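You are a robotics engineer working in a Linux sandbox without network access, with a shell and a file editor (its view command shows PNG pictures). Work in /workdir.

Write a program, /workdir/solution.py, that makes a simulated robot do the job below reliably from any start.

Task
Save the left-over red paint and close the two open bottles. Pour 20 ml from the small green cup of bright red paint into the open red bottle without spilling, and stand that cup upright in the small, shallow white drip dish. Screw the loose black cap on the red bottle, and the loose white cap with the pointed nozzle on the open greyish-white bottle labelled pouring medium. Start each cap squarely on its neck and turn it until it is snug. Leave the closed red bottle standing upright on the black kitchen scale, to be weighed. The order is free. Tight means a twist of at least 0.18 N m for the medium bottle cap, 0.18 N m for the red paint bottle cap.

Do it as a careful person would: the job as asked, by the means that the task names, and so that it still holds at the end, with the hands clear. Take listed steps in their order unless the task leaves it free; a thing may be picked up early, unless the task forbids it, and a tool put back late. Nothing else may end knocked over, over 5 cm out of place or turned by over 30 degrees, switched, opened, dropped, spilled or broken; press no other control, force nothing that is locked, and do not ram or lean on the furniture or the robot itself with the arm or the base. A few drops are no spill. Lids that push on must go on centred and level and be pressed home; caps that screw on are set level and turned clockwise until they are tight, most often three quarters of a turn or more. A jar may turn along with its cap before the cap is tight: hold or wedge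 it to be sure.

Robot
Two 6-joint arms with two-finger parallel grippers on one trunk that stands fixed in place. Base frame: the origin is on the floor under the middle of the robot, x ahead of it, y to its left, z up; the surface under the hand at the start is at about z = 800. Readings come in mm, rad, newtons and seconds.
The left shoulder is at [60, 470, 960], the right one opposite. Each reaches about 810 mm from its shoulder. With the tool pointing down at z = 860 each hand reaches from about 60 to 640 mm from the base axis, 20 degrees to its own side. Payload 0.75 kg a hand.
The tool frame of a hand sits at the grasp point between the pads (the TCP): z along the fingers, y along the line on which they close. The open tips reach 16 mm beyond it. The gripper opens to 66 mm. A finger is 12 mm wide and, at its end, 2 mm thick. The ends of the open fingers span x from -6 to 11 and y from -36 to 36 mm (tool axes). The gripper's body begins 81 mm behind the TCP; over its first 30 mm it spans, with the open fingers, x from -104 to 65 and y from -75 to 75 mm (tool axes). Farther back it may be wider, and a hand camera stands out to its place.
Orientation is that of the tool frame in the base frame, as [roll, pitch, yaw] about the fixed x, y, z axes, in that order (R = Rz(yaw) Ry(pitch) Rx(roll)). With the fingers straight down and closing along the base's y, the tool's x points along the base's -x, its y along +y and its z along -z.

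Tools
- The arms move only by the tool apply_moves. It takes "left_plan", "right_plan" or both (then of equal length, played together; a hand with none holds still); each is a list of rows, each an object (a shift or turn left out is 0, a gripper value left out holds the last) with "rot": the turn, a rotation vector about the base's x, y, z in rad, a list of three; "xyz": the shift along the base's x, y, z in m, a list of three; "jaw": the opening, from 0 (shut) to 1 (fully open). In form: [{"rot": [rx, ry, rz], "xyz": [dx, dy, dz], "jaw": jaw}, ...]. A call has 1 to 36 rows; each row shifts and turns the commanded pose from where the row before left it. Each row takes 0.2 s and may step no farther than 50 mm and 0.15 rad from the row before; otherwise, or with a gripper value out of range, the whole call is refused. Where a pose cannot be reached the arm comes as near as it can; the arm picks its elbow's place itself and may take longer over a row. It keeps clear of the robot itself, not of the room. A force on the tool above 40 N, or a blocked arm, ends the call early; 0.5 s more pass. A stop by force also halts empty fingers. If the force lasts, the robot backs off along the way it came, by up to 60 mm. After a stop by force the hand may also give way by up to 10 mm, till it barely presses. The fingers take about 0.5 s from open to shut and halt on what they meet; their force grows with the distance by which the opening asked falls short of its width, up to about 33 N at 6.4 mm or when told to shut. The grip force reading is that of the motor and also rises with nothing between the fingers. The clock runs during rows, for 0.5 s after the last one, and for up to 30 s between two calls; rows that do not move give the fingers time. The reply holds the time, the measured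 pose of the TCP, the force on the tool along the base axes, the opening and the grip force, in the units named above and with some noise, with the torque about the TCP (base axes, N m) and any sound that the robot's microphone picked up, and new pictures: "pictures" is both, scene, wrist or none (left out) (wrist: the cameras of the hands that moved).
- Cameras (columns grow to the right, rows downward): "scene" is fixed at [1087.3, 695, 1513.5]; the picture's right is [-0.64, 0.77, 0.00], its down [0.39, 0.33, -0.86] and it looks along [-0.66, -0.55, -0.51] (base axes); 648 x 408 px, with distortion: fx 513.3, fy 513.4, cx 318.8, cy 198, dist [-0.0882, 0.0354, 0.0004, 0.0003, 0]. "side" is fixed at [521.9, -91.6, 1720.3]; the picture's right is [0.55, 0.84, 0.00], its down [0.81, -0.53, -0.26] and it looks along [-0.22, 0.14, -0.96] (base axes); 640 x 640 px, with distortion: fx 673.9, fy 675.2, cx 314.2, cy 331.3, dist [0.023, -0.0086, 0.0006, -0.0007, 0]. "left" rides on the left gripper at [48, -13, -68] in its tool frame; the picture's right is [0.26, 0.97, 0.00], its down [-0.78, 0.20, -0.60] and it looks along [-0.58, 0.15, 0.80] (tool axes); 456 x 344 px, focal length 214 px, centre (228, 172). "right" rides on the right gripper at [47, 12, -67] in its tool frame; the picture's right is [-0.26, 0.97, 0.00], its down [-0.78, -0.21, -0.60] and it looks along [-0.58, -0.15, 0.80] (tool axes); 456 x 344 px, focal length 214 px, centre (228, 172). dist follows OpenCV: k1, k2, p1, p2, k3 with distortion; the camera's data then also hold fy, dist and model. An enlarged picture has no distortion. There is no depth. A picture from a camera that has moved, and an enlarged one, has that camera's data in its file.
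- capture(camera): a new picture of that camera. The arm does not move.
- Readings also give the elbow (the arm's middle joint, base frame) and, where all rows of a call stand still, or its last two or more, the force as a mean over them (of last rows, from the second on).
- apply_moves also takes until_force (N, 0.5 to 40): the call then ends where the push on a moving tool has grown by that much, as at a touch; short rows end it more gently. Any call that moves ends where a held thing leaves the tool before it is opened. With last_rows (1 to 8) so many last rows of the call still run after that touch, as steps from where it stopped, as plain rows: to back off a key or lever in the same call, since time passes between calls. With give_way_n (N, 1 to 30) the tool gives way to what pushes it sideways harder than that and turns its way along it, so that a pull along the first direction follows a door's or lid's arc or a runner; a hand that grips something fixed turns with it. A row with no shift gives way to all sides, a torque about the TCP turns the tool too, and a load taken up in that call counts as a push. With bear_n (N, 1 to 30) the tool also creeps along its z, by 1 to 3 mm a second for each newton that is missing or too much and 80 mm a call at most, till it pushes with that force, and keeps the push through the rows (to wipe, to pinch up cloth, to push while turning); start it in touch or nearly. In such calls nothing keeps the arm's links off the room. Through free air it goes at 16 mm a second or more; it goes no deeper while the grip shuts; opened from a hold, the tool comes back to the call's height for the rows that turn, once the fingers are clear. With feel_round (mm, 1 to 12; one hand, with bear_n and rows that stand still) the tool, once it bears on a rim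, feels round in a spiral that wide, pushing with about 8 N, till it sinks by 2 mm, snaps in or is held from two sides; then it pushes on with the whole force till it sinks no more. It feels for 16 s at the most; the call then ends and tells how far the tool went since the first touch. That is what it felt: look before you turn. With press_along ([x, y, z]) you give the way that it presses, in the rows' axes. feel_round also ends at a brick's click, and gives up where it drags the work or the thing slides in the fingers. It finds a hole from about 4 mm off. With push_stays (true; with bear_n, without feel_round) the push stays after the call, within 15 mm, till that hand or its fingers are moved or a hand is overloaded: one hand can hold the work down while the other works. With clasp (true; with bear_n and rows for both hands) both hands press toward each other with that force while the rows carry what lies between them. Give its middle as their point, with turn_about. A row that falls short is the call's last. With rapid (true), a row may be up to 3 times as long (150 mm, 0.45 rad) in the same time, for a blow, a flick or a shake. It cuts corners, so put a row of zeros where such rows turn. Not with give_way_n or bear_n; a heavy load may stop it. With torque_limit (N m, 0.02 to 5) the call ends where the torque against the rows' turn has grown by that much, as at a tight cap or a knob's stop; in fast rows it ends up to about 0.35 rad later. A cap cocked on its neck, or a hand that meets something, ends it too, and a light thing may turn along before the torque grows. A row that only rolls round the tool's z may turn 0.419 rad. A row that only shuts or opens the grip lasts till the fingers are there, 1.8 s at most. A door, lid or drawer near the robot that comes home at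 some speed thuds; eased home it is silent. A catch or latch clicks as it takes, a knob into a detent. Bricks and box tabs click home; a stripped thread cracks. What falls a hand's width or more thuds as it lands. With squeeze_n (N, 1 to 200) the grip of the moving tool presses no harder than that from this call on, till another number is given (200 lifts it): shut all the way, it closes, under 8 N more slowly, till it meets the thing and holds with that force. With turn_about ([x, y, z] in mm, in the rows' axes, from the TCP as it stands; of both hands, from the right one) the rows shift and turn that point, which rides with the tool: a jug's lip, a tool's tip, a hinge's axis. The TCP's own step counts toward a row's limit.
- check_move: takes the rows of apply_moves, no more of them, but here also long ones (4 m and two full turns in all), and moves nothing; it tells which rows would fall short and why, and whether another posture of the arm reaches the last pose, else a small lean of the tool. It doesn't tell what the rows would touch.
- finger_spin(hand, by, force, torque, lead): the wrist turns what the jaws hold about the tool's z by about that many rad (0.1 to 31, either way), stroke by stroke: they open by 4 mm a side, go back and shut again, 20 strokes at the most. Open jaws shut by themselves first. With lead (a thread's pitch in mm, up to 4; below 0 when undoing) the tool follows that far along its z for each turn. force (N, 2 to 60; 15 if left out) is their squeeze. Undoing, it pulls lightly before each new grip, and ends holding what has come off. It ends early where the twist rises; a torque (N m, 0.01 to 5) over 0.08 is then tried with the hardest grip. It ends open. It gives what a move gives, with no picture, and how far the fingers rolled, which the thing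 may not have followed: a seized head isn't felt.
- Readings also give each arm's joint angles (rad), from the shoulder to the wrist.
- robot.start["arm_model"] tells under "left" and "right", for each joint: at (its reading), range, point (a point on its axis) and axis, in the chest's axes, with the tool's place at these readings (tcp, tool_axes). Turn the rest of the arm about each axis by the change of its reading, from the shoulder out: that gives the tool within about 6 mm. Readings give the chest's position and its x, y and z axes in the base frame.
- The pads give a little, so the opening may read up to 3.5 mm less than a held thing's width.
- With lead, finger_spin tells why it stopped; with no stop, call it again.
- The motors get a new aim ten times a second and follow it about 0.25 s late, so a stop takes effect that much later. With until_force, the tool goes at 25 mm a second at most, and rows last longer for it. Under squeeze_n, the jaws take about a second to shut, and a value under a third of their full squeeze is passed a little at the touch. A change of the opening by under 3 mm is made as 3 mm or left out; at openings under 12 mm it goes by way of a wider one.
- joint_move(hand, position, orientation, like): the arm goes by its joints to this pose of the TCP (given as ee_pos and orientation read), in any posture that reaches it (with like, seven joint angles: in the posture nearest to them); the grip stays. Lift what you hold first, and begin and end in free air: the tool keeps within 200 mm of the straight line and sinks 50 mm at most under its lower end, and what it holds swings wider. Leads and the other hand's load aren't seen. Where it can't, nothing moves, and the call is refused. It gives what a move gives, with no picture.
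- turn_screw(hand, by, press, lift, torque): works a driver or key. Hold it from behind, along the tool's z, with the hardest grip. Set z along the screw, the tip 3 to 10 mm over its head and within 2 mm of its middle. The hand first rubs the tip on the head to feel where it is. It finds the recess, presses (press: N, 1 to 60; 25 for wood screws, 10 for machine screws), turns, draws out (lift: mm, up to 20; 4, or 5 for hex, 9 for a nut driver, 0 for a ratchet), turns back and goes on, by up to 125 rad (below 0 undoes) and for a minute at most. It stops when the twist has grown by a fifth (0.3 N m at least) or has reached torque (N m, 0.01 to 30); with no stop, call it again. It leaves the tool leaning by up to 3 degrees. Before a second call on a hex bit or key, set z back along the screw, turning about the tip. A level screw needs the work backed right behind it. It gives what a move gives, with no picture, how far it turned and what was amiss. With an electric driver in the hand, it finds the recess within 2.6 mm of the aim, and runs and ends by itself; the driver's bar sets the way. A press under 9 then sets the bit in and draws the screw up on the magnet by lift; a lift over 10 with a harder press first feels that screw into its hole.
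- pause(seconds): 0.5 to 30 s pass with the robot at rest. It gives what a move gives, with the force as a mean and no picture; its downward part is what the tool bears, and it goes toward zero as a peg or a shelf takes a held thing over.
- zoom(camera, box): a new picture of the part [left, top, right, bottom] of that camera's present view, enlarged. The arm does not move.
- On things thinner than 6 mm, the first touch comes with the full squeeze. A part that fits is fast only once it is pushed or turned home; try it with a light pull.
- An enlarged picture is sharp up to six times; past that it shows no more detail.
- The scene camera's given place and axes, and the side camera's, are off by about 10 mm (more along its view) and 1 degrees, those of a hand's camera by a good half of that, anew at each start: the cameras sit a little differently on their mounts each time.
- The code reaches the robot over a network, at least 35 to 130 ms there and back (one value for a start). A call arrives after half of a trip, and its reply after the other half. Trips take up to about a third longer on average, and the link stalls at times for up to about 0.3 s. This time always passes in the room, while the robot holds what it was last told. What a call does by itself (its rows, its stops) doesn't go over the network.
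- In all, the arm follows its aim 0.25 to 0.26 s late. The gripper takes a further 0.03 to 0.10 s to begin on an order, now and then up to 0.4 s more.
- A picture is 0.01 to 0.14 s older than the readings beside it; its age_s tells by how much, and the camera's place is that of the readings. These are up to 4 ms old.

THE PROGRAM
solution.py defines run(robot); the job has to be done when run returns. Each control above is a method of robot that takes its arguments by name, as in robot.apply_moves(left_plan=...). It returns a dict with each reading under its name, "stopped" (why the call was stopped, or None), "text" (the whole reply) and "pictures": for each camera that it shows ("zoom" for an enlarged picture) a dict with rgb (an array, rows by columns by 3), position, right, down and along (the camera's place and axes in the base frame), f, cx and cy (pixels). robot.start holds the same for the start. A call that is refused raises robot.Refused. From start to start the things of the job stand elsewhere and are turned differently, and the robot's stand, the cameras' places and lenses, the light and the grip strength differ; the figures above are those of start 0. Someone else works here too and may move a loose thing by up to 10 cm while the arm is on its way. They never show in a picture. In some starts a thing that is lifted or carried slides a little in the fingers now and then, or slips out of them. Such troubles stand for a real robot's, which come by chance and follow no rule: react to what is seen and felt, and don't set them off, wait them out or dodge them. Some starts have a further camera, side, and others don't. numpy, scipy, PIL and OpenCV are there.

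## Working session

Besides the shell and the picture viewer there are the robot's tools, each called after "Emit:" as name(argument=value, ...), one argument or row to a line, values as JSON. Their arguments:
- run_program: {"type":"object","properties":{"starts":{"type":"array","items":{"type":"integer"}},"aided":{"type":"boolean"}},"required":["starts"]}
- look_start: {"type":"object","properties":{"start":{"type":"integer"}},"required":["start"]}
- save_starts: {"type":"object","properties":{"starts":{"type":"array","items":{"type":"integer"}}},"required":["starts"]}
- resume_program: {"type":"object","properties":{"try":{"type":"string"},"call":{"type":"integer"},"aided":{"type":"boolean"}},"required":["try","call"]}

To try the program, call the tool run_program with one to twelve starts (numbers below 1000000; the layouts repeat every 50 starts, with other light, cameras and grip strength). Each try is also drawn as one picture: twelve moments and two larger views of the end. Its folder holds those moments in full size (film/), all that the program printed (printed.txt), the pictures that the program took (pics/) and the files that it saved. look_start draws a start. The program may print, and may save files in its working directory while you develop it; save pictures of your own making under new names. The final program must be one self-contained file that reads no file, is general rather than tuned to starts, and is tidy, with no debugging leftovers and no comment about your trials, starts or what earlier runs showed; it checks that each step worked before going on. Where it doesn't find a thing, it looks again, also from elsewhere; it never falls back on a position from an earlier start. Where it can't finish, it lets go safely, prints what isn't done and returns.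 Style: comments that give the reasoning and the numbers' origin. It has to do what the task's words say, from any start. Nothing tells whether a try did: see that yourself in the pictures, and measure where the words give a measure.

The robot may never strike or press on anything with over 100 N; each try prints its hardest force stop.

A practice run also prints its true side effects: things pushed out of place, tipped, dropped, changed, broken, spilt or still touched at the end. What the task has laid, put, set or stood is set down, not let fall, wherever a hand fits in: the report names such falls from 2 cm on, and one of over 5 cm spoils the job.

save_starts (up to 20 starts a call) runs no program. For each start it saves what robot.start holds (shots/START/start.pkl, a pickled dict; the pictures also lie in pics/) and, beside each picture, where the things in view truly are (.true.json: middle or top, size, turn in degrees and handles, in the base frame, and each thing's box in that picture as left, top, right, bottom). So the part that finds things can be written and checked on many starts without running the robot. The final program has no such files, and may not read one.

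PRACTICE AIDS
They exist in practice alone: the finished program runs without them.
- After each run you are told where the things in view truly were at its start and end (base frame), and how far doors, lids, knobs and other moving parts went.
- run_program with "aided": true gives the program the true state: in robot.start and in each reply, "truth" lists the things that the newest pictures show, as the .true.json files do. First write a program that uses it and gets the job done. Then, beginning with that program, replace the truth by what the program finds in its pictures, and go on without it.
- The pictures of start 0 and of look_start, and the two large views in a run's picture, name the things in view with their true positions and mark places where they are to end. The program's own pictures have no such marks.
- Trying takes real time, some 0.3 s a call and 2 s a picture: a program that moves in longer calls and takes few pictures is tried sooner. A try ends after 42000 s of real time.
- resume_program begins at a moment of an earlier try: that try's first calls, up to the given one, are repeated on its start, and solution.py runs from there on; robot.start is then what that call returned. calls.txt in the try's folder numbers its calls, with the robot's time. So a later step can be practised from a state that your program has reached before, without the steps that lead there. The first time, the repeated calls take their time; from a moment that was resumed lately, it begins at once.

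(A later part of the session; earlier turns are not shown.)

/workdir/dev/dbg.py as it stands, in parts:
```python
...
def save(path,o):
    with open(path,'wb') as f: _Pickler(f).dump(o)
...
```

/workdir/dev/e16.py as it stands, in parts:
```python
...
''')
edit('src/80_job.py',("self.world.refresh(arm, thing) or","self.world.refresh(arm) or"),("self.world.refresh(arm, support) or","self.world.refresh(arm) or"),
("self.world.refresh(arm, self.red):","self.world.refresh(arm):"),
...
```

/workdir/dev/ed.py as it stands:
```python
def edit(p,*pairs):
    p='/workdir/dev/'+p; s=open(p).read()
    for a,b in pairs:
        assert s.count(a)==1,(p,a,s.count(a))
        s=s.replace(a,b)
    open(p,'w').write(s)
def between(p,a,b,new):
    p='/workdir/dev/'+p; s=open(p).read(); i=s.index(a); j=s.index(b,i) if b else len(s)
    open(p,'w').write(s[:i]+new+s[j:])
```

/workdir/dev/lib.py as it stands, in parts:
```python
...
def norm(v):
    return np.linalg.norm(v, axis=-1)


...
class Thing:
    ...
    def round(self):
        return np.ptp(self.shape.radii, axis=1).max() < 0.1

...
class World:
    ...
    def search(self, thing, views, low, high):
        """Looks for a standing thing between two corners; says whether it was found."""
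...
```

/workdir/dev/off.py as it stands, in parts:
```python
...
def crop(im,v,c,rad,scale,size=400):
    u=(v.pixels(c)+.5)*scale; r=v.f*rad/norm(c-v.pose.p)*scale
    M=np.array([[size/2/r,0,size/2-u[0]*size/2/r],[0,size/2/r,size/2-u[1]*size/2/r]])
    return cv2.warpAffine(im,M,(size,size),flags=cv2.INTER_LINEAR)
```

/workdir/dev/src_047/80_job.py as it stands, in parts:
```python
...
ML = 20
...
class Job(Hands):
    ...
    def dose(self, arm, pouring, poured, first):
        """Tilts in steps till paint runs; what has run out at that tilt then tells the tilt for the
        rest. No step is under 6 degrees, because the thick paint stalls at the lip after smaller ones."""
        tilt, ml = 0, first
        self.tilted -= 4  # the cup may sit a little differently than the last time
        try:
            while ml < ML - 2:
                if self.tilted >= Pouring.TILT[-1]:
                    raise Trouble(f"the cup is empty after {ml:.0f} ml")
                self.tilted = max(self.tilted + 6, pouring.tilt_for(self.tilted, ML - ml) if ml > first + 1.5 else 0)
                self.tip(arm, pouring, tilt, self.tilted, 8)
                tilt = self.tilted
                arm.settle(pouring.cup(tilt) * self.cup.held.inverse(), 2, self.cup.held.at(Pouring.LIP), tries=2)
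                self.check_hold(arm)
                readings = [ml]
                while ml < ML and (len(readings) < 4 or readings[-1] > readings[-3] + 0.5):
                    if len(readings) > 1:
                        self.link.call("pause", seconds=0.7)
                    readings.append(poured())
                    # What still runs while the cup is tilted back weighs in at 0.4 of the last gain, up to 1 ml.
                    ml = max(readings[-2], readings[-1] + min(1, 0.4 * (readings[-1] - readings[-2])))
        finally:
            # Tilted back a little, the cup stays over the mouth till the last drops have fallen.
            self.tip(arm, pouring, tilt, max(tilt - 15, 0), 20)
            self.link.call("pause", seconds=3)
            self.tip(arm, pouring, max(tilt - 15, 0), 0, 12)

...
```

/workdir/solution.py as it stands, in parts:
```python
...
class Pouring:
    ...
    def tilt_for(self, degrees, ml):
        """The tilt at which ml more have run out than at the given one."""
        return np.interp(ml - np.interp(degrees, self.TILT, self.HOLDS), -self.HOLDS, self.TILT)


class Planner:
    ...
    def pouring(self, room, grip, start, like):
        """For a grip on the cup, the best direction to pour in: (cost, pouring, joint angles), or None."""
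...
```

View /workdir/dev/m1.png

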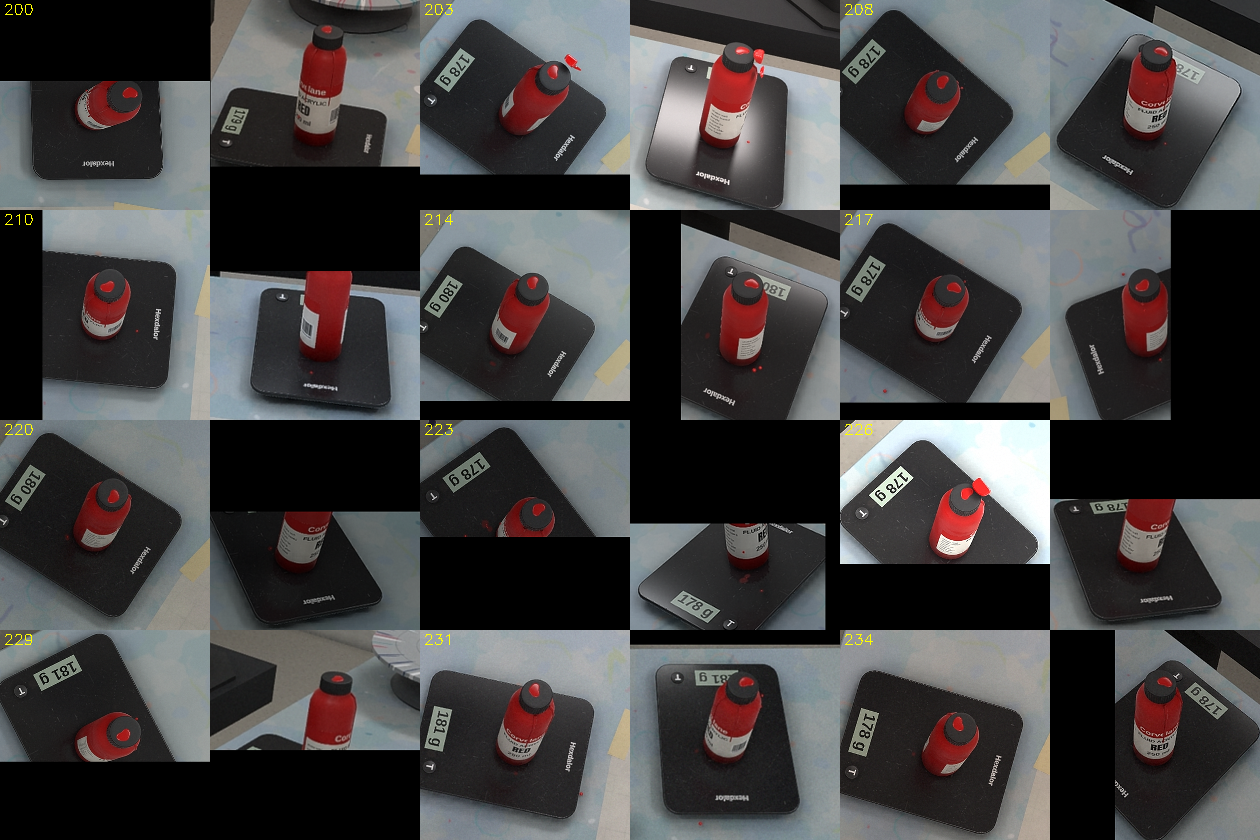

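View /workdir/dev/m2.png

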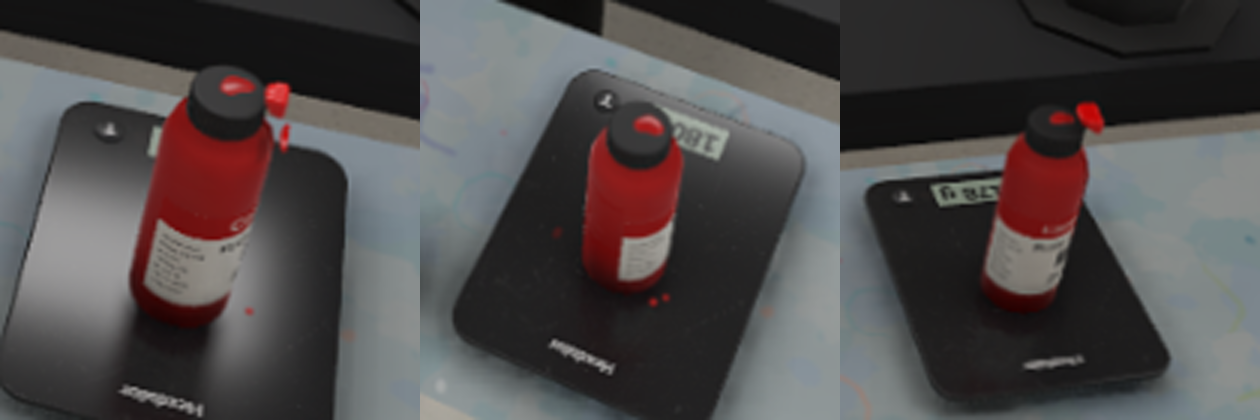

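```bash
cd /workdir; ls runs/048_start203/film runs/048_start226/film | tr '\n' ' '; for s in 203 226; do echo; echo == $s; awk '$2>200 && $2<330' runs/048_start$s/calls.txt | awk '{printf "%s:%s:%s ",$1,$2,substr($4,1,5)}' | cut -c1-2200; done; python3 - <<'E'
from PIL import Image, ImageDraw
import glob
out=Image.new('RGB',(1280,800))
for r,s in enumerate((203,226)):
    fs=sorted(glob.glob(f'runs/048_start{s}/film/*.png'))[3:7]
    for k,f in enumerate(fs):
        im=Image.open(f).convert('RGB'); u,v={203:(450,260),226:(428,180)}[s]
        c=im.crop((u-80,v-100,u+80,v+100)).resize((320,400),Image.BICUBIC); ImageDraw.Draw(c).text((5,5),f[-20:],fill=(255,255,0)); out.paste(c,(k*320,r*400))
out.save('dev/m1.png')
E
```

```text
runs/048_start203/film: 00_0s.png 01_47s.png 02_136s.png 03_202s.png 04_277s.png 05_353s.png 06_447s.png 07_563s.png 08_696s.png 09_752s.png 10_885s.png 11_957s.png  runs/048_start226/film: 00_0s.png 01_49s.png 02_127s.png 03_198s.png 04_253s.png 05_330s.png 06_417s.png 07_562s.png 08_705s.png 09_763s.png 10_895s.png 11_970s.png 
== 203
88:201.2:apply 89:202.3:apply 90:203.5:apply 91:204.6:apply 92:205.8:apply 93:208.3:apply 94:210.3:apply 95:210.3:zoom 96:210.4:zoom 97:210.4:zoom 98:216.9:apply 99:221.3:apply 100:223.5:apply 101:223.5:captu 102:223.8:captu 103:223.9:captu 104:225.6:apply 105:231.9:apply 106:232.0:captu 107:232.3:zoom 108:232.4:zoom 109:232.4:zoom 110:232.5:zoom 111:232.5:zoom 112:232.6:zoom 113:233.1:zoom 114:233.2:zoom 115:233.2:zoom 116:233.3:zoom 117:236.9:apply 118:241.1:apply 119:242.2:apply 120:242.3:zoom 121:243.5:pause 122:243.6:zoom 123:244.8:pause 124:244.9:zoom 125:246.8:apply 126:246.9:zoom 127:248.1:pause 128:248.2:zoom 129:249.4:pause 130:249.5:zoom 131:251.4:apply 132:251.5:zoom 133:252.8:pause 134:252.8:zoom 135:254.1:pause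 136:254.1:zoom 137:256.1:apply 138:256.1:zoom 139:257.4:pause 140:257.4:zoom 141:258.7:pause 142:258.7:zoom 143:260.7:apply 144:260.7:zoom 145:262.0:pause 146:262.0:zoom 147:263.3:pause 148:263.3:zoom 149:265.3:apply 150:265.4:zoom 151:266.6:pause 152:266.6:zoom 153:267.9:pause 154:267.9:zoom 155:269.2:pause 156:269.2:zoom 157:270.5:pause 158:270.6:zoom 159:273.3:apply 160:273.4:zoom 161:274.6:pause 162:274.6:zoom 163:275.9:pause 164:275.9:zoom 165:277.2:pause 166:277.2:zoom 167:278.5:pause 168:278.6:zoom 169:280.6:apply 170:284.2:pause 171:289.7:apply 172:291.9:apply 173:291.9:zoom 174:298.4:apply 175:299.1:joint 176:302.3:apply 177:306.4:apply 178:309.6:apply 179:309.6:captu 180:309.9:captu 181:310.0:captu 182:310.4:zoom 183:310.4:zoom 184:310.5:zoom 185:311.8:zoom 186:311.9:zoom 187:312.0:zoom 188:314.2:apply 189:315.3:apply 190:316.5:apply 191:317.6:apply 192:318.9:apply 193:320.9:apply 194:322.0:apply 195:324.0:apply 196:325.9:apply 197:326.0:zoom 198:326.1:zoom 199:326.1:zoom 200:329.4:apply 

== 226
85:201.0:apply 86:203.7:apply 87:204.9:apply 88:207.5:apply 89:209.6:apply 90:209.7:zoom 91:209.8:zoom 92:210.0:zoom 93:215.9:apply 94:219.7:apply 95:223.6:apply 96:223.7:captu 97:224.0:captu 98:224.1:captu 99:225.9:apply 100:231.3:apply 101:231.4:captu 102:231.9:zoom 103:232.1:zoom 104:232.2:zoom 105:232.3:zoom 106:232.5:zoom 107:232.6:zoom 108:233.3:zoom 109:233.4:zoom 110:233.5:zoom 111:233.6:zoom 112:238.0:apply 113:242.3:apply 114:242.4:zoom 115:243.8:pause 116:243.9:zoom 117:245.2:pause 118:245.4:zoom 119:247.4:apply 120:247.5:zoom 121:248.9:pause 122:249.0:zoom 123:250.4:pause 124:250.5:zoom 125:252.5:apply 126:252.7:zoom 127:254.0:pause 128:254.1:zoom 129:255.5:pause 130:255.6:zoom 131:257.6:apply 132:257.8:zoom 133:259.1:pause 134:259.2:zoom 135:260.6:pause 136:260.8:zoom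 137:262.8:apply 138:262.9:zoom 139:264.3:pause 140:264.4:zoom 141:265.8:pause 142:265.9:zoom 143:267.9:apply 144:268.0:zoom 145:269.4:pause 146:269.5:zoom 147:270.8:pause 148:270.9:zoom 149:272.3:pause 150:272.4:zoom 151:273.8:pause 152:273.9:zoom 153:276.5:apply 154:276.7:zoom 155:278.0:pause 156:278.1:zoom 157:279.5:pause 158:279.6:zoom 159:281.6:apply 160:285.2:pause 161:290.7:apply 162:292.9:apply 163:293.1:zoom 164:298.5:apply 165:299.4:joint 166:304.4:apply 167:305.7:apply 168:308.7:apply 169:308.8:captu 170:309.1:captu 171:309.4:captu 172:309.8:zoom 173:310.0:zoom 174:310.1:zoom 175:311.8:zoom 176:311.9:zoom 177:312.0:zoom 178:313.3:apply 179:314.6:apply 180:316.6:apply 181:318.9:apply 182:321.1:apply 183:321.2:zoom 184:321.4:zoom 185:321.5:zoom 186:325.2:apply 187:327.6:apply 188:328.6:apply 189:329.9:apply 
```

View /workdir/dev/m1.png

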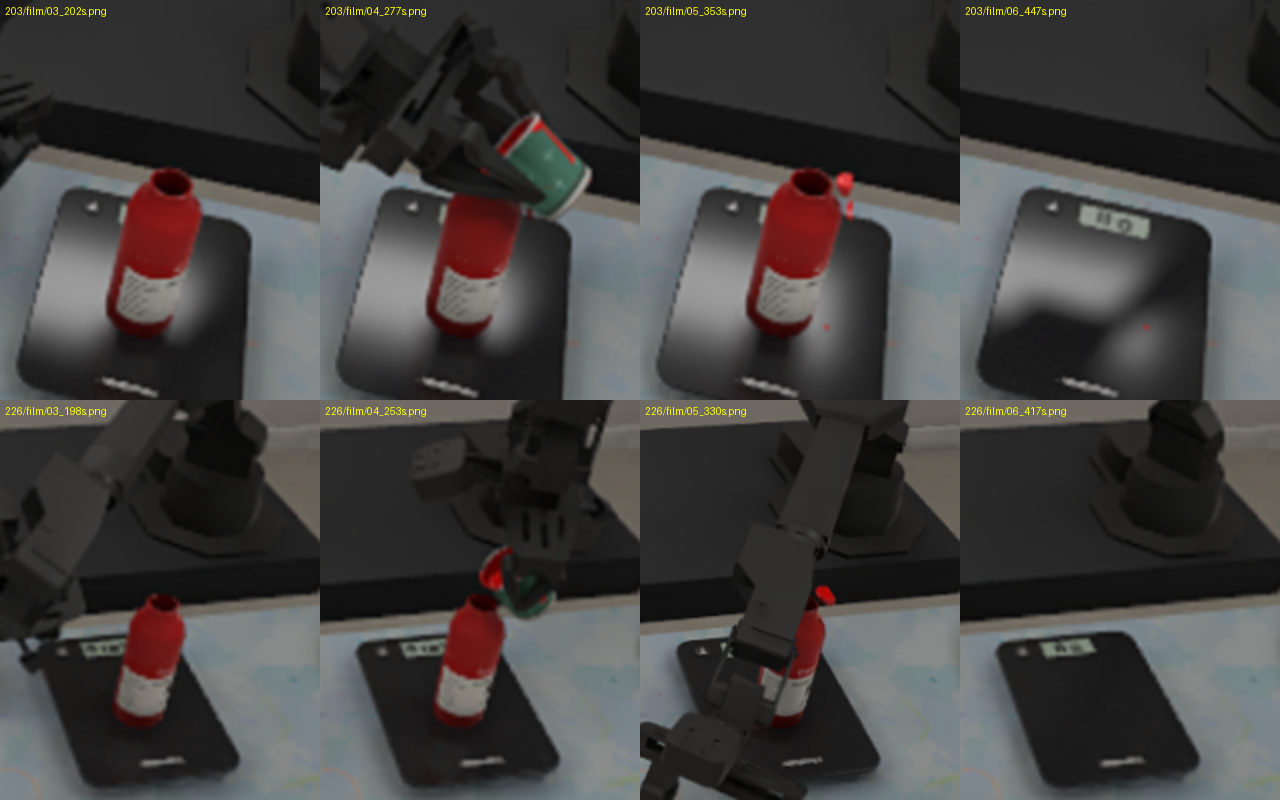

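Emit:
run_program(
  starts=[301,302,304,305,309,311,312,313,315,316,318],
  aided=false,
)

```text
start 301: the program ran to its end; ended at 1032 s after 689 calls; force stops 3, the hardest at 40 N; side effects: none; picture: runs/049_start301/film.png
truly, at the start (base frame, mm): red paint cup middle [462.0, -8.0, 827.0], turned -8.0 degrees; red paint bottle middle [363.0, -15.0, 874.0], turned -23.0 degrees; shallow drip dish middle [566.0, -16.0, 806.0], turned -69.0 degrees; pouring medium bottle middle [529.0, -163.0, 880.0], turned -101.0 degrees; kitchen scale pan top [448.0, 200.0, 818.0], turned -90.0 degrees; kitchen scale tare button middle [344.0, 145.0, 819.0], slid to -0.0 (shut 0.0, open 2.0); red paint bottle cap middle [410.0, -190.0, 808.0], turned -90.0 degrees; kitchen scale middle [430.0, 200.0, 809.0], turned -90.0 degrees; medium bottle cap middle [420.0, -300.0, 823.0], turned -90.0 degrees
truly, at the end (base frame, mm): red paint cup middle [566.0, -16.0, 831.0], turned 122.0 degrees; red paint bottle middle [449.0, 199.0, 892.0], turned -17.0 degrees; shallow drip dish middle [567.0, -17.0, 806.0], turned -72.0 degrees; pouring medium bottle middle [530.0, -164.0, 880.0], turned -115.0 degrees; kitchen scale pan top [448.0, 200.0, 818.0], turned -90.0 degrees; turntable middle [450.0, 630.0, 866.0], turned to -0.0 degrees (shut 0.0, open 360.0); red paint bottle cap middle [449.0, 199.0, 962.0], turned 159.0 degrees; turntable base middle [450.0, 630.0, 826.0], turned -90.0 degrees; small empty cup middle [350.0, -710.0, 827.0], turned -90.0 degrees; medium bottle cap middle [530.0, -164.0, 972.0], turned 154.0 degrees; kitchen scale middle [430.0, 200.0, 809.0], turned -90.0 degrees
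truly, parts that move: kitchen scale tare button slides from 0 (shut) to 2 (open) mm: -0 at the start, -0 to -0 on the way, -0 at the end; turntable turns from 0 (shut) to 360 (open) degrees: -0 at the start, -0 to -0 on the way, -0 at the end; airbrush trigger slides from 0 (shut) to 4 (open) mm: -0 at the start, -0 to -0 on the way, -0 at the end
18.8 ml poured
Trying to stand the cup in the dish: the cup can't be set down there as it is held

start 302: the program ran to its end; ended at 878 s after 561 calls; force stops 0; side effects: none; picture: runs/049_start302/film.png
truly, at the start (base frame, mm): red paint cup middle [351.0, 92.0, 827.0], turned 44.0 degrees; red paint bottle middle [411.0, -13.0, 874.0], turned 131.0 degrees; shallow drip dish middle [530.0, 106.0, 806.0], turned 158.0 degrees; pouring medium bottle middle [496.0, -243.0, 880.0], turned 177.0 degrees; kitchen scale pan top [398.0, 250.0, 818.0], turned -90.0 degrees; red paint bottle cap middle [360.0, -140.0, 808.0], turned -90.0 degrees; turntable middle [400.0, 680.0, 866.0], turned to -0.0 degrees (shut 0.0, open 360.0); medium bottle cap middle [370.0, -250.0, 823.0], turned -90.0 degrees; kitchen scale middle [380.0, 250.0, 809.0], turned -90.0 degrees; kitchen scale tare button middle [294.0, 195.0, 819.0], slid to -0.0 (shut 0.0, open 2.0)
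truly, at the end (base frame, mm): red paint cup middle [529.0, 107.0, 831.0], turned 82.0 degrees; red paint bottle middle [400.0, 247.0, 892.0], turned 162.0 degrees; shallow drip dish middle [530.0, 106.0, 806.0], turned 158.0 degrees; pouring medium bottle middle [498.0, -242.0, 880.0], turned 177.0 degrees; kitchen scale pan top [398.0, 250.0, 818.0], turned -90.0 degrees; red paint bottle cap middle [400.0, 247.0, 962.0], turned -179.0 degrees; medium bottle cap middle [498.0, -242.0, 972.0], turned 144.0 degrees; turntable middle [400.0, 680.0, 866.0], turned to -0.0 degrees (shut 0.0, open 360.0); small empty cup middle [300.0, -660.0, 827.0], turned -90.0 degrees; kitchen scale middle [380.0, 250.0, 809.0], turned -90.0 degrees; kitchen scale tare button middle [294.0, 195.0, 819.0], slid to -0.0 (shut 0.0, open 2.0); empty pouring cup middle [620.0, 470.0, 842.0], turned -90.0 degrees
truly, parts that move: turntable turns from 0 (shut) to 360 (open) degrees: -0 at the start, -0 to -0 on the way, -0 at the end; kitchen scale tare button slides from 0 (shut) to 2 (open) mm: -0 at the start, -0 to -0 on the way, -0 at the end; airbrush trigger slides from 0 (shut) to 4 (open) mm: -0 at the start, -0 to -0 on the way, -0 at the end
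18.8 ml poured

start 304: the program ran to its end; ended at 968 s after 601 calls; force stops 0; side effects: none; picture: runs/049_start304/film.png
truly, at the start (base frame, mm): red paint cup middle [264.0, 137.0, 827.0], turned 110.0 degrees; red paint bottle middle [329.0, 32.0, 874.0], turned 123.0 degrees; shallow drip dish middle [362.0, 123.0, 806.0], turned 55.0 degrees; pouring medium bottle middle [449.0, -105.0, 880.0], turned -65.0 degrees; kitchen scale pan top [398.0, 300.0, 818.0], turned -90.0 degrees; kitchen scale tare button middle [294.0, 245.0, 819.0], slid to -0.0 (shut 0.0, open 2.0); red paint bottle cap middle [360.0, -90.0, 808.0], turned -90.0 degrees; medium bottle cap middle [370.0, -200.0, 823.0], turned -90.0 degrees; kitchen scale middle [380.0, 300.0, 809.0], turned -90.0 degrees
truly, at the end (base frame, mm): red paint cup middle [363.0, 123.0, 831.0], turned 18.0 degrees; red paint bottle middle [397.0, 299.0, 892.0], turned 156.0 degrees; shallow drip dish middle [363.0, 123.0, 806.0], turned 54.0 degrees; pouring medium bottle middle [451.0, -104.0, 880.0], turned -53.0 degrees; kitchen scale pan top [398.0, 300.0, 818.0], turned -90.0 degrees; red paint bottle cap middle [397.0, 299.0, 962.0], turned -93.0 degrees; small empty cup middle [300.0, -610.0, 827.0], turned -90.0 degrees; kitchen scale middle [380.0, 300.0, 809.0], turned -90.0 degrees; turntable middle [400.0, 730.0, 866.0], turned to -0.0 degrees (shut 0.0, open 360.0); kitchen scale tare button middle [294.0, 245.0, 819.0], slid to -0.0 (shut 0.0, open 2.0); medium bottle cap middle [451.0, -104.0, 972.0], turned 158.0 degrees; air hose middle [591.0, -565.0, 804.0]; yellow paint bottle cap middle [340.0, -880.0, 944.0], turned -89.0 degrees
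truly, parts that move: kitchen scale tare button slides from 0 (shut) to 2 (open) mm: -0 at the start, -0 to -0 on the way, -0 at the end; turntable turns from 0 (shut) to 360 (open) degrees: -0 at the start, -0 to -0 on the way, -0 at the end; airbrush trigger slides from 0 (shut) to 4 (open) mm: -0 at the start, -0 to -0 on the way, -0 at the end
19.5 ml poured

start 305: the program ran to its end; ended at 854 s after 525 calls; force stops 0; side effects: none; picture: runs/049_start305/film.png
truly, at the start (base frame, mm): red paint cup middle [306.0, -8.0, 827.0], turned -12.0 degrees; red paint bottle middle [378.0, 76.0, 874.0], turned -23.0 degrees; shallow drip dish middle [598.0, 49.0, 806.0], turned -72.0 degrees; pouring medium bottle middle [446.0, -153.0, 880.0], turned 161.0 degrees; kitchen scale pan top [398.0, 250.0, 818.0], turned -90.0 degrees; kitchen scale tare button middle [294.0, 195.0, 819.0], slid to -0.0 (shut 0.0, open 2.0); red paint bottle cap middle [360.0, -140.0, 808.0], turned -90.0 degrees; medium bottle cap middle [370.0, -250.0, 823.0], turned -90.0 degrees; kitchen scale middle [380.0, 250.0, 809.0], turned -90.0 degrees
truly, at the end (base frame, mm): red paint cup middle [600.0, 49.0, 831.0], turned -20.0 degrees; red paint bottle middle [399.0, 246.0, 892.0], turned -7.0 degrees; shallow drip dish middle [598.0, 50.0, 806.0], turned -72.0 degrees; pouring medium bottle middle [446.0, -155.0, 880.0], turned 160.0 degrees; kitchen scale pan top [398.0, 250.0, 818.0], turned -90.0 degrees; red paint bottle cap middle [399.0, 246.0, 962.0], turned -163.0 degrees; turntable middle [400.0, 680.0, 866.0], turned to -0.0 degrees (shut 0.0, open 360.0); small empty cup middle [300.0, -660.0, 827.0], turned -90.0 degrees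; medium bottle cap middle [446.0, -155.0, 972.0], turned -83.0 degrees; turntable base middle [400.0, 680.0, 826.0], turned -90.0 degrees; kitchen scale middle [380.0, 250.0, 809.0], turned -90.0 degrees; kitchen scale tare button middle [294.0, 195.0, 819.0], slid to -0.0 (shut 0.0, open 2.0); empty pouring cup middle [620.0, 470.0, 842.0], turned -90.0 degrees
truly, parts that move: kitchen scale tare button slides from 0 (shut) to 2 (open) mm: -0 at the start, -0 to -0 on the way, -0 at the end; turntable turns from 0 (shut) to 360 (open) degrees: -0 at the start, -0 to -0 on the way, -0 at the end; airbrush trigger slides from 0 (shut) to 4 (open) mm: -0 at the start, -0 to -0 on the way, -0 at the end
19.5 ml poured

start 309: the program ran to its end; ended at 841 s after 523 calls; force stops 0; side effects: none; picture: runs/049_start309/film.png
truly, at the start (base frame, mm): red paint cup middle [391.0, 92.0, 827.0], turned -148.0 degrees; red paint bottle middle [466.0, -33.0, 874.0], turned -18.0 degrees; shallow drip dish middle [577.0, 21.0, 806.0], turned 45.0 degrees; pouring medium bottle middle [562.0, -88.0, 880.0], turned 174.0 degrees; kitchen scale pan top [448.0, 250.0, 818.0], turned -90.0 degrees; kitchen scale tare button middle [344.0, 195.0, 819.0], slid to -0.0 (shut 0.0, open 2.0); red paint bottle cap middle [410.0, -140.0, 808.0], turned -90.0 degrees; medium bottle cap middle [420.0, -250.0, 823.0], turned -90.0 degrees; kitchen scale middle [430.0, 250.0, 809.0], turned -90.0 degrees
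truly, at the end (base frame, mm): red paint cup middle [576.0, 22.0, 831.0], turned 141.0 degrees; red paint bottle middle [450.0, 249.0, 892.0], turned 3.0 degrees; shallow drip dish middle [577.0, 20.0, 806.0], turned 45.0 degrees; pouring medium bottle middle [563.0, -89.0, 880.0], turned 165.0 degrees; kitchen scale pan top [448.0, 250.0, 818.0], turned -90.0 degrees; red paint bottle cap middle [450.0, 249.0, 962.0], turned -168.0 degrees; small empty cup middle [350.0, -660.0, 827.0], turned -90.0 degrees; turntable middle [450.0, 680.0, 866.0], turned to -0.0 degrees (shut 0.0, open 360.0); kitchen scale middle [430.0, 250.0, 809.0], turned -90.0 degrees; kitchen scale tare button middle [344.0, 195.0, 819.0], slid to -0.0 (shut 0.0, open 2.0)
truly, parts that move: kitchen scale tare button slides from 0 (shut) to 2 (open) mm: -0 at the start, -0 to -0 on the way, -0 at the end; turntable turns from 0 (shut) to 360 (open) degrees: -0 at the start, -0 to -0 on the way, -0 at the end; airbrush trigger slides from 0 (shut) to 4 (open) mm: -0 at the start, -0 to -0 on the way, -0 at the end
19.5 ml poured

start 311: the program ran to its end; ended at 1020 s after 621 calls; force stops 0; side effects: none; picture: runs/049_start311/film.png
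truly, at the start (base frame, mm): red paint cup middle [259.0, 55.0, 827.0], turned 73.0 degrees; red paint bottle middle [286.0, -73.0, 874.0], turned -15.0 degrees; shallow drip dish middle [472.0, -24.0, 806.0], turned 172.0 degrees; pouring medium bottle middle [441.0, -174.0, 880.0], turned -10.0 degrees; kitchen scale pan top [398.0, 250.0, 818.0], turned -90.0 degrees; medium bottle cap middle [370.0, -250.0, 823.0], turned -90.0 degrees; red paint bottle cap middle [360.0, -140.0, 808.0], turned -90.0 degrees; turntable middle [400.0, 680.0, 866.0], turned to -0.0 degrees (shut 0.0, open 360.0); kitchen scale middle [380.0, 250.0, 809.0], turned -90.0 degrees; kitchen scale tare button middle [294.0, 195.0, 819.0], slid to -0.0 (shut 0.0, open 2.0)
truly, at the end (base frame, mm): red paint cup middle [471.0, -23.0, 831.0], turned 120.0 degrees; red paint bottle middle [400.0, 249.0, 892.0], turned 3.0 degrees; shallow drip dish middle [472.0, -24.0, 806.0], turned 172.0 degrees; pouring medium bottle middle [441.0, -173.0, 880.0], turned -17.0 degrees; red paint bottle cap middle [400.0, 249.0, 962.0], turned -161.0 degrees; turntable middle [400.0, 680.0, 866.0], turned to -0.0 degrees (shut 0.0, open 360.0); small empty cup middle [300.0, -660.0, 827.0], turned -90.0 degrees; medium bottle cap middle [441.0, -173.0, 972.0], turned 159.0 degrees; kitchen scale middle [380.0, 250.0, 809.0], turned -90.0 degrees; kitchen scale tare button middle [294.0, 195.0, 819.0], slid to -0.0 (shut 0.0, open 2.0); empty pouring cup middle [620.0, 470.0, 842.0], turned -90.0 degrees
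truly, parts that move: turntable turns from 0 (shut) to 360 (open) degrees: -0 at the start, -0 to -0 on the way, -0 at the end; kitchen scale tare button slides from 0 (shut) to 2 (open) mm: -0 at the start, -0 to -0 on the way, -0 at the end; airbrush trigger slides from 0 (shut) to 4 (open) mm: -0 at the start, -0 to -0 on the way, -0 at the end
18.0 ml poured

start 312: the program ran to its end; ended at 837 s after 546 calls; force stops 0; side effects: none; picture: runs/049_start312/film.png
truly, at the start (base frame, mm): red paint cup middle [379.0, 49.0, 827.0], turned 137.0 degrees; red paint bottle middle [329.0, -71.0, 874.0], turned -102.0 degrees; shallow drip dish middle [546.0, 188.0, 806.0], turned -66.0 degrees; pouring medium bottle middle [475.0, -287.0, 880.0], turned 92.0 degrees; kitchen scale pan top [398.0, 250.0, 818.0], turned -90.0 degrees; red paint bottle cap middle [360.0, -140.0, 808.0], turned -90.0 degrees; medium bottle cap middle [370.0, -250.0, 823.0], turned -90.0 degrees; turntable middle [400.0, 680.0, 866.0], turned to -0.0 degrees (shut 0.0, open 360.0); turntable base middle [400.0, 680.0, 826.0], turned -90.0 degrees; kitchen scale middle [380.0, 250.0, 809.0], turned -90.0 degrees; kitchen scale tare button middle [294.0, 195.0, 819.0], slid to -0.0 (shut 0.0, open 2.0)
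truly, at the end (base frame, mm): red paint cup middle [544.0, 188.0, 831.0], turned 180.0 degrees; red paint bottle middle [400.0, 250.0, 892.0], turned -86.0 degrees; shallow drip dish middle [547.0, 188.0, 806.0], turned -67.0 degrees; pouring medium bottle middle [475.0, -288.0, 880.0], turned 92.0 degrees; kitchen scale pan top [398.0, 250.0, 818.0], turned -90.0 degrees; red paint bottle cap middle [400.0, 250.0, 962.0], turned 163.0 degrees; medium bottle cap middle [475.0, -288.0, 972.0], turned 163.0 degrees; turntable middle [400.0, 680.0, 866.0], turned to -0.0 degrees (shut 0.0, open 360.0); small empty cup middle [300.0, -660.0, 827.0], turned -90.0 degrees; turntable base middle [400.0, 680.0, 826.0], turned -90.0 degrees; kitchen scale middle [380.0, 250.0, 809.0], turned -90.0 degrees; kitchen scale tare button middle [294.0, 195.0, 819.0], slid to -0.0 (shut 0.0, open 2.0); empty pouring cup middle [620.0, 470.0, 842.0], turned -90.0 degrees
truly, parts that move: turntable turns from 0 (shut) to 360 (open) degrees: -0 at the start, -0 to -0 on the way, -0 at the end; kitchen scale tare button slides from 0 (shut) to 2 (open) mm: -0 at the start, -0 to -0 on the way, -0 at the end; airbrush trigger slides from 0 (shut) to 4 (open) mm: -0 at the start, -0 to -0 on the way, -0 at the end
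20.3 ml poured

start 313: the program ran to its end; ended at 938 s after 622 calls; force stops 0; side effects: none; picture: runs/049_start313/film.png
truly, at the start (base frame, mm): red paint cup middle [397.0, 102.0, 827.0], turned -83.0 degrees; red paint bottle middle [426.0, -20.0, 874.0], turned 78.0 degrees; shallow drip dish middle [621.0, 66.0, 806.0], turned 40.0 degrees; pouring medium bottle middle [469.0, -253.0, 880.0], turned -171.0 degrees; kitchen scale pan top [398.0, 300.0, 818.0], turned -90.0 degrees; red paint bottle cap middle [360.0, -90.0, 808.0], turned -90.0 degrees; medium bottle cap middle [370.0, -200.0, 823.0], turned -90.0 degrees; kitchen scale tare button middle [294.0, 245.0, 819.0], slid to -0.0 (shut 0.0, open 2.0); kitchen scale middle [380.0, 300.0, 809.0], turned -90.0 degrees
truly, at the end (base frame, mm): red paint cup middle [618.0, 68.0, 831.0], turned 176.0 degrees; red paint bottle middle [400.0, 299.0, 892.0], turned 84.0 degrees; shallow drip dish middle [618.0, 67.0, 806.0], turned 41.0 degrees; pouring medium bottle middle [467.0, -256.0, 880.0], turned 178.0 degrees; kitchen scale pan top [398.0, 300.0, 818.0], turned -90.0 degrees; red paint bottle cap middle [400.0, 299.0, 962.0], turned 178.0 degrees; medium bottle cap middle [467.0, -256.0, 972.0], turned 136.0 degrees; small empty cup middle [300.0, -610.0, 827.0], turned -90.0 degrees; kitchen scale middle [380.0, 300.0, 809.0], turned -90.0 degrees; kitchen scale tare button middle [294.0, 245.0, 819.0], slid to -0.0 (shut 0.0, open 2.0); turntable middle [400.0, 730.0, 866.0], turned to -0.0 degrees (shut 0.0, open 360.0); turntable base middle [400.0, 730.0, 826.0], turned -90.0 degrees; empty pouring cup middle [620.0, 520.0, 842.0], turned -90.0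 degrees; air hose middle [591.0, -566.0, 804.0]; yellow paint bottle cap middle [340.0, -880.0, 944.0], turned -89.0 degrees
truly, parts that move: kitchen scale tare button slides from 0 (shut) to 2 (open) mm: -0 at the start, -0 to -0 on the way, -0 at the end; turntable turns from 0 (shut) to 360 (open) degrees: -0 at the start, -0 to -0 on the way, -0 at the end; airbrush trigger slides from 0 (shut) to 4 (open) mm: -0 at the start, -0 to -0 on the way, -0 at the end
19.5 ml poured

start 315: the program ran to its end; ended at 866 s after 546 calls; force stops 0; side effects: none; picture: runs/049_start315/film.png
truly, at the start (base frame, mm): red paint cup middle [294.0, 83.0, 827.0], turned -85.0 degrees; red paint bottle middle [384.0, 33.0, 874.0], turned 52.0 degrees; shallow drip dish middle [557.0, 245.0, 806.0], turned -69.0 degrees; pouring medium bottle middle [444.0, -132.0, 880.0], turned 173.0 degrees; kitchen scale pan top [398.0, 350.0, 818.0], turned -90.0 degrees; kitchen scale tare button middle [294.0, 295.0, 819.0], slid to -0.0 (shut 0.0, open 2.0); red paint bottle cap middle [360.0, -40.0, 808.0], turned -90.0 degrees; medium bottle cap middle [370.0, -150.0, 823.0], turned -90.0 degrees; kitchen scale middle [380.0, 350.0, 809.0], turned -90.0 degrees
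truly, at the end (base frame, mm): red paint cup middle [558.0, 244.0, 831.0], turned -104.0 degrees; red paint bottle middle [398.0, 349.0, 892.0], turned 84.0 degrees; shallow drip dish middle [557.0, 245.0, 806.0], turned -69.0 degrees; pouring medium bottle middle [444.0, -134.0, 880.0], turned 172.0 degrees; kitchen scale pan top [398.0, 350.0, 818.0], turned -90.0 degrees; red paint bottle cap middle [398.0, 349.0, 962.0], turned -16.0 degrees; small empty cup middle [300.0, -560.0, 827.0], turned -90.0 degrees; kitchen scale middle [380.0, 350.0, 809.0], turned -90.0 degrees; kitchen scale tare button middle [294.0, 295.0, 819.0], slid to -0.0 (shut 0.0, open 2.0); yellow paint bottle cap middle [340.0, -830.0, 944.0], turned -89.0 degrees; medium bottle cap middle [444.0, -134.0, 972.0], turned -155.0 degrees; turntable middle [400.0, 780.0, 866.0], turned to -0.0 degrees (shut 0.0, open 360.0); turquoise paint bottle cap middle [450.0, -830.0, 944.0], turned -68.0 degrees; air hose middle [591.0, -515.0, 804.0]; empty pouring cup middle [620.0, 570.0, 842.0], turned -90.0 degrees; yellow paint bottle middle [340.0, -830.0, 874.0], turned -89.0 degrees
truly, parts that move: kitchen scale tare button slides from 0 (shut) to 2 (open) mm: -0 at the start, -0 to -0 on the way, -0 at the end; turntable turns from 0 (shut) to 360 (open) degrees: -0 at the start, -0 to -0 on the way, -0 at the end; airbrush trigger slides from 0 (shut) to 4 (open) mm: -0 at the start, -0 to -0 on the way, -0 at the end
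20.3 ml poured

start 316: the program ran to its end; ended at 922 s after 564 calls; force stops 0; side effects: none; picture: runs/049_start316/film.png
truly, at the start (base frame, mm): red paint cup middle [371.0, 126.0, 827.0], turned 38.0 degrees; red paint bottle middle [275.0, 12.0, 874.0], turned -147.0 degrees; shallow drip dish middle [589.0, 141.0, 806.0], turned 79.0 degrees; pouring medium bottle middle [447.0, -168.0, 880.0], turned 24.0 degrees; kitchen scale pan top [398.0, 300.0, 818.0], turned -90.0 degrees; red paint bottle cap middle [360.0, -90.0, 808.0], turned -90.0 degrees; kitchen scale tare button middle [294.0, 245.0, 819.0], slid to -0.0 (shut 0.0, open 2.0); medium bottle cap middle [370.0, -200.0, 823.0], turned -90.0 degrees; kitchen scale middle [380.0, 300.0, 809.0], turned -90.0 degrees
truly, at the end (base frame, mm): red paint cup middle [587.0, 142.0, 831.0], turned 120.0 degrees; red paint bottle middle [401.0, 299.0, 892.0], turned -108.0 degrees; shallow drip dish middle [588.0, 141.0, 806.0], turned 79.0 degrees; pouring medium bottle middle [449.0, -167.0, 880.0], turned 28.0 degrees; kitchen scale pan top [398.0, 300.0, 818.0], turned -90.0 degrees; red paint bottle cap middle [401.0, 299.0, 962.0], turned -13.0 degrees; small empty cup middle [300.0, -610.0, 827.0], turned -90.0 degrees; kitchen scale middle [380.0, 300.0, 809.0], turned -90.0 degrees; medium bottle cap middle [449.0, -167.0, 972.0], turned 133.0 degrees; turntable middle [400.0, 730.0, 866.0], turned to -0.0 degrees (shut 0.0, open 360.0); kitchen scale tare button middle [294.0, 245.0, 819.0], slid to -0.0 (shut 0.0, open 2.0); turntable base middle [400.0, 730.0, 826.0], turned -90.0 degrees; empty pouring cup middle [620.0, 520.0, 842.0], turned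 -90.0 degrees; air hose middle [591.0, -566.0, 804.0]; yellow paint bottle cap middle [340.0, -880.0, 944.0], turned -89.0 degrees
truly, parts that move: kitchen scale tare button slides from 0 (shut) to 2 (open) mm: -0 at the start, -0 to -0 on the way, -0 at the end; turntable turns from 0 (shut) to 360 (open) degrees: -0 at the start, -0 to -0 on the way, -0 at the end; airbrush trigger slides from 0 (shut) to 4 (open) mm: -0 at the start, -0 to -0 on the way, -0 at the end
20.3 ml poured

start 318: the program ran to its end; ended at 986 s after 632 calls; force stops 0; side effects: none; picture: runs/049_start318/film.png
truly, at the start (base frame, mm): red paint cup middle [295.0, 36.0, 827.0], turned 148.0 degrees; red paint bottle middle [390.0, -81.0, 874.0], turned 164.0 degrees; shallow drip dish middle [514.0, -13.0, 806.0], turned -151.0 degrees; pouring medium bottle middle [462.0, -204.0, 880.0], turned -170.0 degrees; kitchen scale pan top [398.0, 200.0, 818.0], turned -90.0 degrees; kitchen scale tare button middle [294.0, 145.0, 819.0], slid to -0.0 (shut 0.0, open 2.0); red paint bottle cap middle [360.0, -190.0, 808.0], turned -90.0 degrees; medium bottle cap middle [370.0, -300.0, 823.0], turned -90.0 degrees; kitchen scale middle [380.0, 200.0, 809.0], turned -90.0 degrees
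truly, at the end (base frame, mm): red paint cup middle [516.0, -12.0, 831.0], turned 122.0 degrees; red paint bottle middle [399.0, 198.0, 892.0], turned -176.0 degrees; shallow drip dish middle [517.0, -15.0, 806.0], turned -156.0 degrees; pouring medium bottle middle [461.0, -180.0, 880.0], turned -170.0 degrees; kitchen scale pan top [398.0, 200.0, 818.0], turned -90.0 degrees; turntable middle [400.0, 630.0, 866.0], turned to -0.0 degrees (shut 0.0, open 360.0); red paint bottle cap middle [399.0, 198.0, 962.0], turned 106.0 degrees; medium bottle cap middle [461.0, -180.0, 972.0], turned -178.0 degrees; small empty cup middle [300.0, -710.0, 827.0], turned -90.0 degrees; kitchen scale middle [380.0, 200.0, 809.0], turned -90.0 degrees
truly, parts that move: kitchen scale tare button slides from 0 (shut) to 2 (open) mm: -0 at the start, -0 to -0 on the way, -0 at the end; turntable turns from 0 (shut) to 360 (open) degrees: -0 at the start, -0 to -0 on the way, -0 at the end; airbrush trigger slides from 0 (shut) to 4 (open) mm: -0 at the start, -0 to -0 on the way, -0 at the end
18.0 ml poured
Trying to stand the cup in the dish: the cup can't be set down there as it is held
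```

```bash
cd /workdir; python3 - <<'E'
import glob,re,numpy as np
def vec(s): return np.array([float(x) for x in s.split()])
for f in sorted(glob.glob('runs/0[34]*/notes.txt')):
    if f<'runs/036': continue
    L=open(f).read().split('\n')
    for i,l in enumerate(L):
        if 'measure:dish' in l and 'TROUBLE' not in l and i+3<len(L) and 'settle' in L[i+1] and 'settle' in L[i+2] and 'measure_held:cup' in L[i+3]:
            a=[vec(x) for x in re.findall(r'\[([^\]]*)\]',L[i+1])]; b=[vec(x) for x in re.findall(r'\[([^\]]*)\]',L[i+2])]
            tm=[re.search(r'true-mine \[([^\]]*)\]',x) for x in (L[i-1],l)]
            rel=(vec(tm[0][1])-vec(tm[1][1]))[:2] if all(tm) else None
            m=re.search(r'at \[([^\]]*)\] moved \[([^\]]*)\].* tilt ([\d.]+) like',L[i+3])
            if not m: continue
            z=vec(m[1])[2]; bad=float(m[3])>4.5 or z>808
            print(f[5:16],'CATCH' if bad else '     ','13:',a[2].round(1),' 5:',b[1].round(1),'|%.1f|'%np.linalg.norm(b[1][:2]),'->',b[2].round(1),'meas',rel if rel is None else rel.round(1),'tot',None if rel is None else round(np.linalg.norm(rel-b[1][:2]),1),'tilt',m[3],'z',z)
            break
E
```

```text
037_start77       13: [ 0.4  0.8 -0.3]  5: [ 0.2 -0.4  2.7] |0.4| -> [ 0.2 -0.4  2.7] meas [-1.3  1.3] tot 2.3 tilt 3.9 z 806.5
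037_start78       13: [0.6 0.1 1.1]  5: [-1.1 -1.1  3. ] |1.6| -> [-1.1 -1.1  3. ] meas [-2.1  1.9] tot 3.2 tilt 0.6 z 804.1
037_start79       13: [ 2.  -0.1  2.8]  5: [ 0.6 -0.3 -2.2] |0.7| -> [ 0.6 -0.3 -2.2] meas [-3.   2.6] tot 4.6 tilt 1.8 z 803.7
037_start80       13: [ 0.1 -1.5  2.6]  5: [-2.   1.9 -3. ] |2.8| -> [-0.6  0.5  0.3] meas [-1.4 -0.6] tot 2.6 tilt 1.5 z 805.0
038_start70       13: [-0.7 -0.5 -0.1]  5: [-0.9 -0.3  0.4] |0.9| -> [-0.9 -0.3  0.4] meas [-1.1 -0.2] tot 0.2 tilt 1.5 z 803.3
038_start81       13: [ 0.3 -0.5  1.2]  5: [-0.2 -0.5  0.3] |0.5| -> [-0.2 -0.5  0.3] meas [0.4 1.6] tot 2.2 tilt 2.6 z 804.3
038_start82       13: [0.2 0.8 0. ]  5: [ 0.2 -0.7  1.6] |0.7| -> [ 0.2 -0.7  1.6] meas [-1.1  0.1] tot 1.5 tilt 0.4 z 804.9
038_start83       13: [ 0.5 -0.6  0.1]  5: [-1.5  1.3  0.9] |2.0| -> [-1.5  1.3  0.9] meas [1.8 1.9] tot 3.4 tilt 1.2 z 804.7
038_start84       13: [ 0.2 -0.   0.9]  5: [0.6 1.1 0.5] |1.3| -> [0.6 1.1 0.5] meas [-1.5  1.3] tot 2.1 tilt 0.9 z 804.1
038_start85       13: [-0.7 -0.5  0. ]  5: [-0.6  0.2 -3.5] |0.6| -> [-0.6  0.2 -3.5] meas [-2.1  0.2] tot 1.5 tilt 0.8 z 803.1
044_start77       13: [-0.1  0.1  0. ]  5: [-0.1 -0.9  2.9] |0.9| -> [-0.1 -0.9  2.9] meas [0.6 0.6] tot 1.7 tilt 1.2 z 802.0
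044_start78       13: [ 0.3 -0.7  0.6]  5: [-1.   0.3 -1.2] |1.0| -> [-1.   0.3 -1.2] meas [-0.5 -0.8] tot 1.2 tilt 1.1 z 804.1
045_start78       13: [-0.2  0.8 -0.9]  5: [-0.7 -0.3 -1. ] |0.8| -> [-0.7 -0.3 -1. ] meas [-2.4 -0.1] tot 1.7 tilt 1.0 z 803.6
045_start86       13: [-0.5 -0.8 -0. ]  5: [-1.3  0.1 -1.8] |1.3| -> [-1.3  0.1 -1.8] meas [-0.5 -2.1] tot 2.3 tilt 0.4 z 806.6
045_start87       13: [-0.1  0.1  0.2]  5: [-0.9  0.4 -1.2] |1.0| -> [-0.9  0.4 -1.2] meas [0.7 1.3] tot 1.8 tilt 0.5 z 804.2
046_start88       13: [ 0.6 -0.1 -0.9]  5: [-0.2 -0.5 -2.9] |0.5| -> [-0.2 -0.5 -2.9] meas [-0.6  1.6] tot 2.1 tilt 0.1 z 804.0
046_start89       13: [-0.8  0.5  0. ]  5: [-0.9  0.8  1.1] |1.2| -> [-0.9  0.8  1.1] meas [ 0.7 -0.6] tot 2.1 tilt 0.8 z 802.1
046_start90       13: [0.6 0.1 1.2]  5: [1.1 0.1 0.3] |1.1| -> [1.1 0.1 0.3] meas [-1.7  0.8] tot 2.9 tilt 0.4 z 804.4
046_start91       13: [ 0.7  0.1 -0.7]  5: [-0.  -1.2  0.5] |1.2| -> [-0.  -1.2  0.5] meas [-1.2  0.3] tot 1.9 tilt 0.1 z 804.7
046_start92       13: [-1.3  2.1 -2.5]  5: [1.6 0.8 2. ] |1.8| -> [1.6 0.8 2. ] meas [-1.3 -0.3] tot 3.1 tilt 0.6 z 803.3
046_start93       13: [ 0.1  0.  -0.4]  5: [ 0.5 -1.5  3. ] |1.6| -> [ 0.5 -1.5  3. ] meas [ 1.1 -0.5] tot 1.2 tilt 0.5 z 803.5
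046_start94 CATCH 13: [ 0.5 -0.7  0.4]  5: [ 1.6 -0.2 -1. ] |1.6| -> [ 1.6 -0.2 -1. ] meas [-1.   0.7] tot 2.8 tilt 9.1 z 806.8
046_start95       13: [-0.2  0.3  0.9]  5: [ 0.8 -0.9  3.6] |1.2| -> [ 0.8 -0.9  3.6] meas [-0.9  0.7] tot 2.3 tilt 0.3 z 804.7
047_start56       13: [ 0.5 -0.4  0.8]  5: [-0.8  0.5 -1.2] |0.9| -> [-0.8  0.5 -1.2] meas None tot None tilt 0.6 z 803.8
047_start57       13: [ 0.1 -0.3 -0.7]  5: [ 1.3  0.  -1.5] |1.3| -> [ 1.3  0.  -1.5] meas None tot None tilt 0.5 z 805.2
047_start96 CATCH 13: [-0.1  0.6 -0.1]  5: [-2.   2.6 -2.5] |3.3| -> [-1.5  0.9 -1.3] meas None tot None tilt 5.4 z 805.3
047_start97       13: [0.3 0.4 0.6]  5: [ 0.4  0.9 -3.5] |1.0| -> [ 0.4  0.9 -3.5] meas None tot None tilt 0.9 z 804.4
047_start98       13: [-0.2 -0.4  1.2]  5: [-0.1 -1.   1.2] |1.0| -> [-0.1 -1.   1.2] meas None tot None tilt 0.3 z 804.2
047_start99       13: [1.  0.9 0.8]  5: [0.9 0.  0.2] |0.9| -> [0.9 0.  0.2] meas None tot None tilt 3.0 z 805.5
```

```bash
cd /workdir/dev; cp ../solution.py solution_049.py; python3 - <<'E'
from ed import *
edit('src/80_job.py',
("""                self.tilted = max(self.tilted + 6, pouring.tilt_for(self.tilted, ML - ml) if ml > first + 1.5 else 0)
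""","""                rest = ML + 1 - ml  # the last millilitre above the lip hardly runs; the scale ends the pour
                self.tilted = max(self.tilted + 6, pouring.tilt_for(self.tilted, rest) if ml > first + 1.5 else 0)
"""))
E
cd /workdir; dev/build.sh; diff dev/solution_049.py solution.py; awk 'length>120' solution.py | wc -l
```

```text
2046c2046,2047
<                 self.tilted = max(self.tilted + 6, pouring.tilt_for(self.tilted, ML - ml) if ml > first + 1.5 else 0)
---
>                 rest = ML + 1 - ml  # the last millilitre above the lip hardly runs; the scale ends the pour
>                 self.tilted = max(self.tilted + 6, pouring.tilt_for(self.tilted, rest) if ml > first + 1.5 else 0)
0
```

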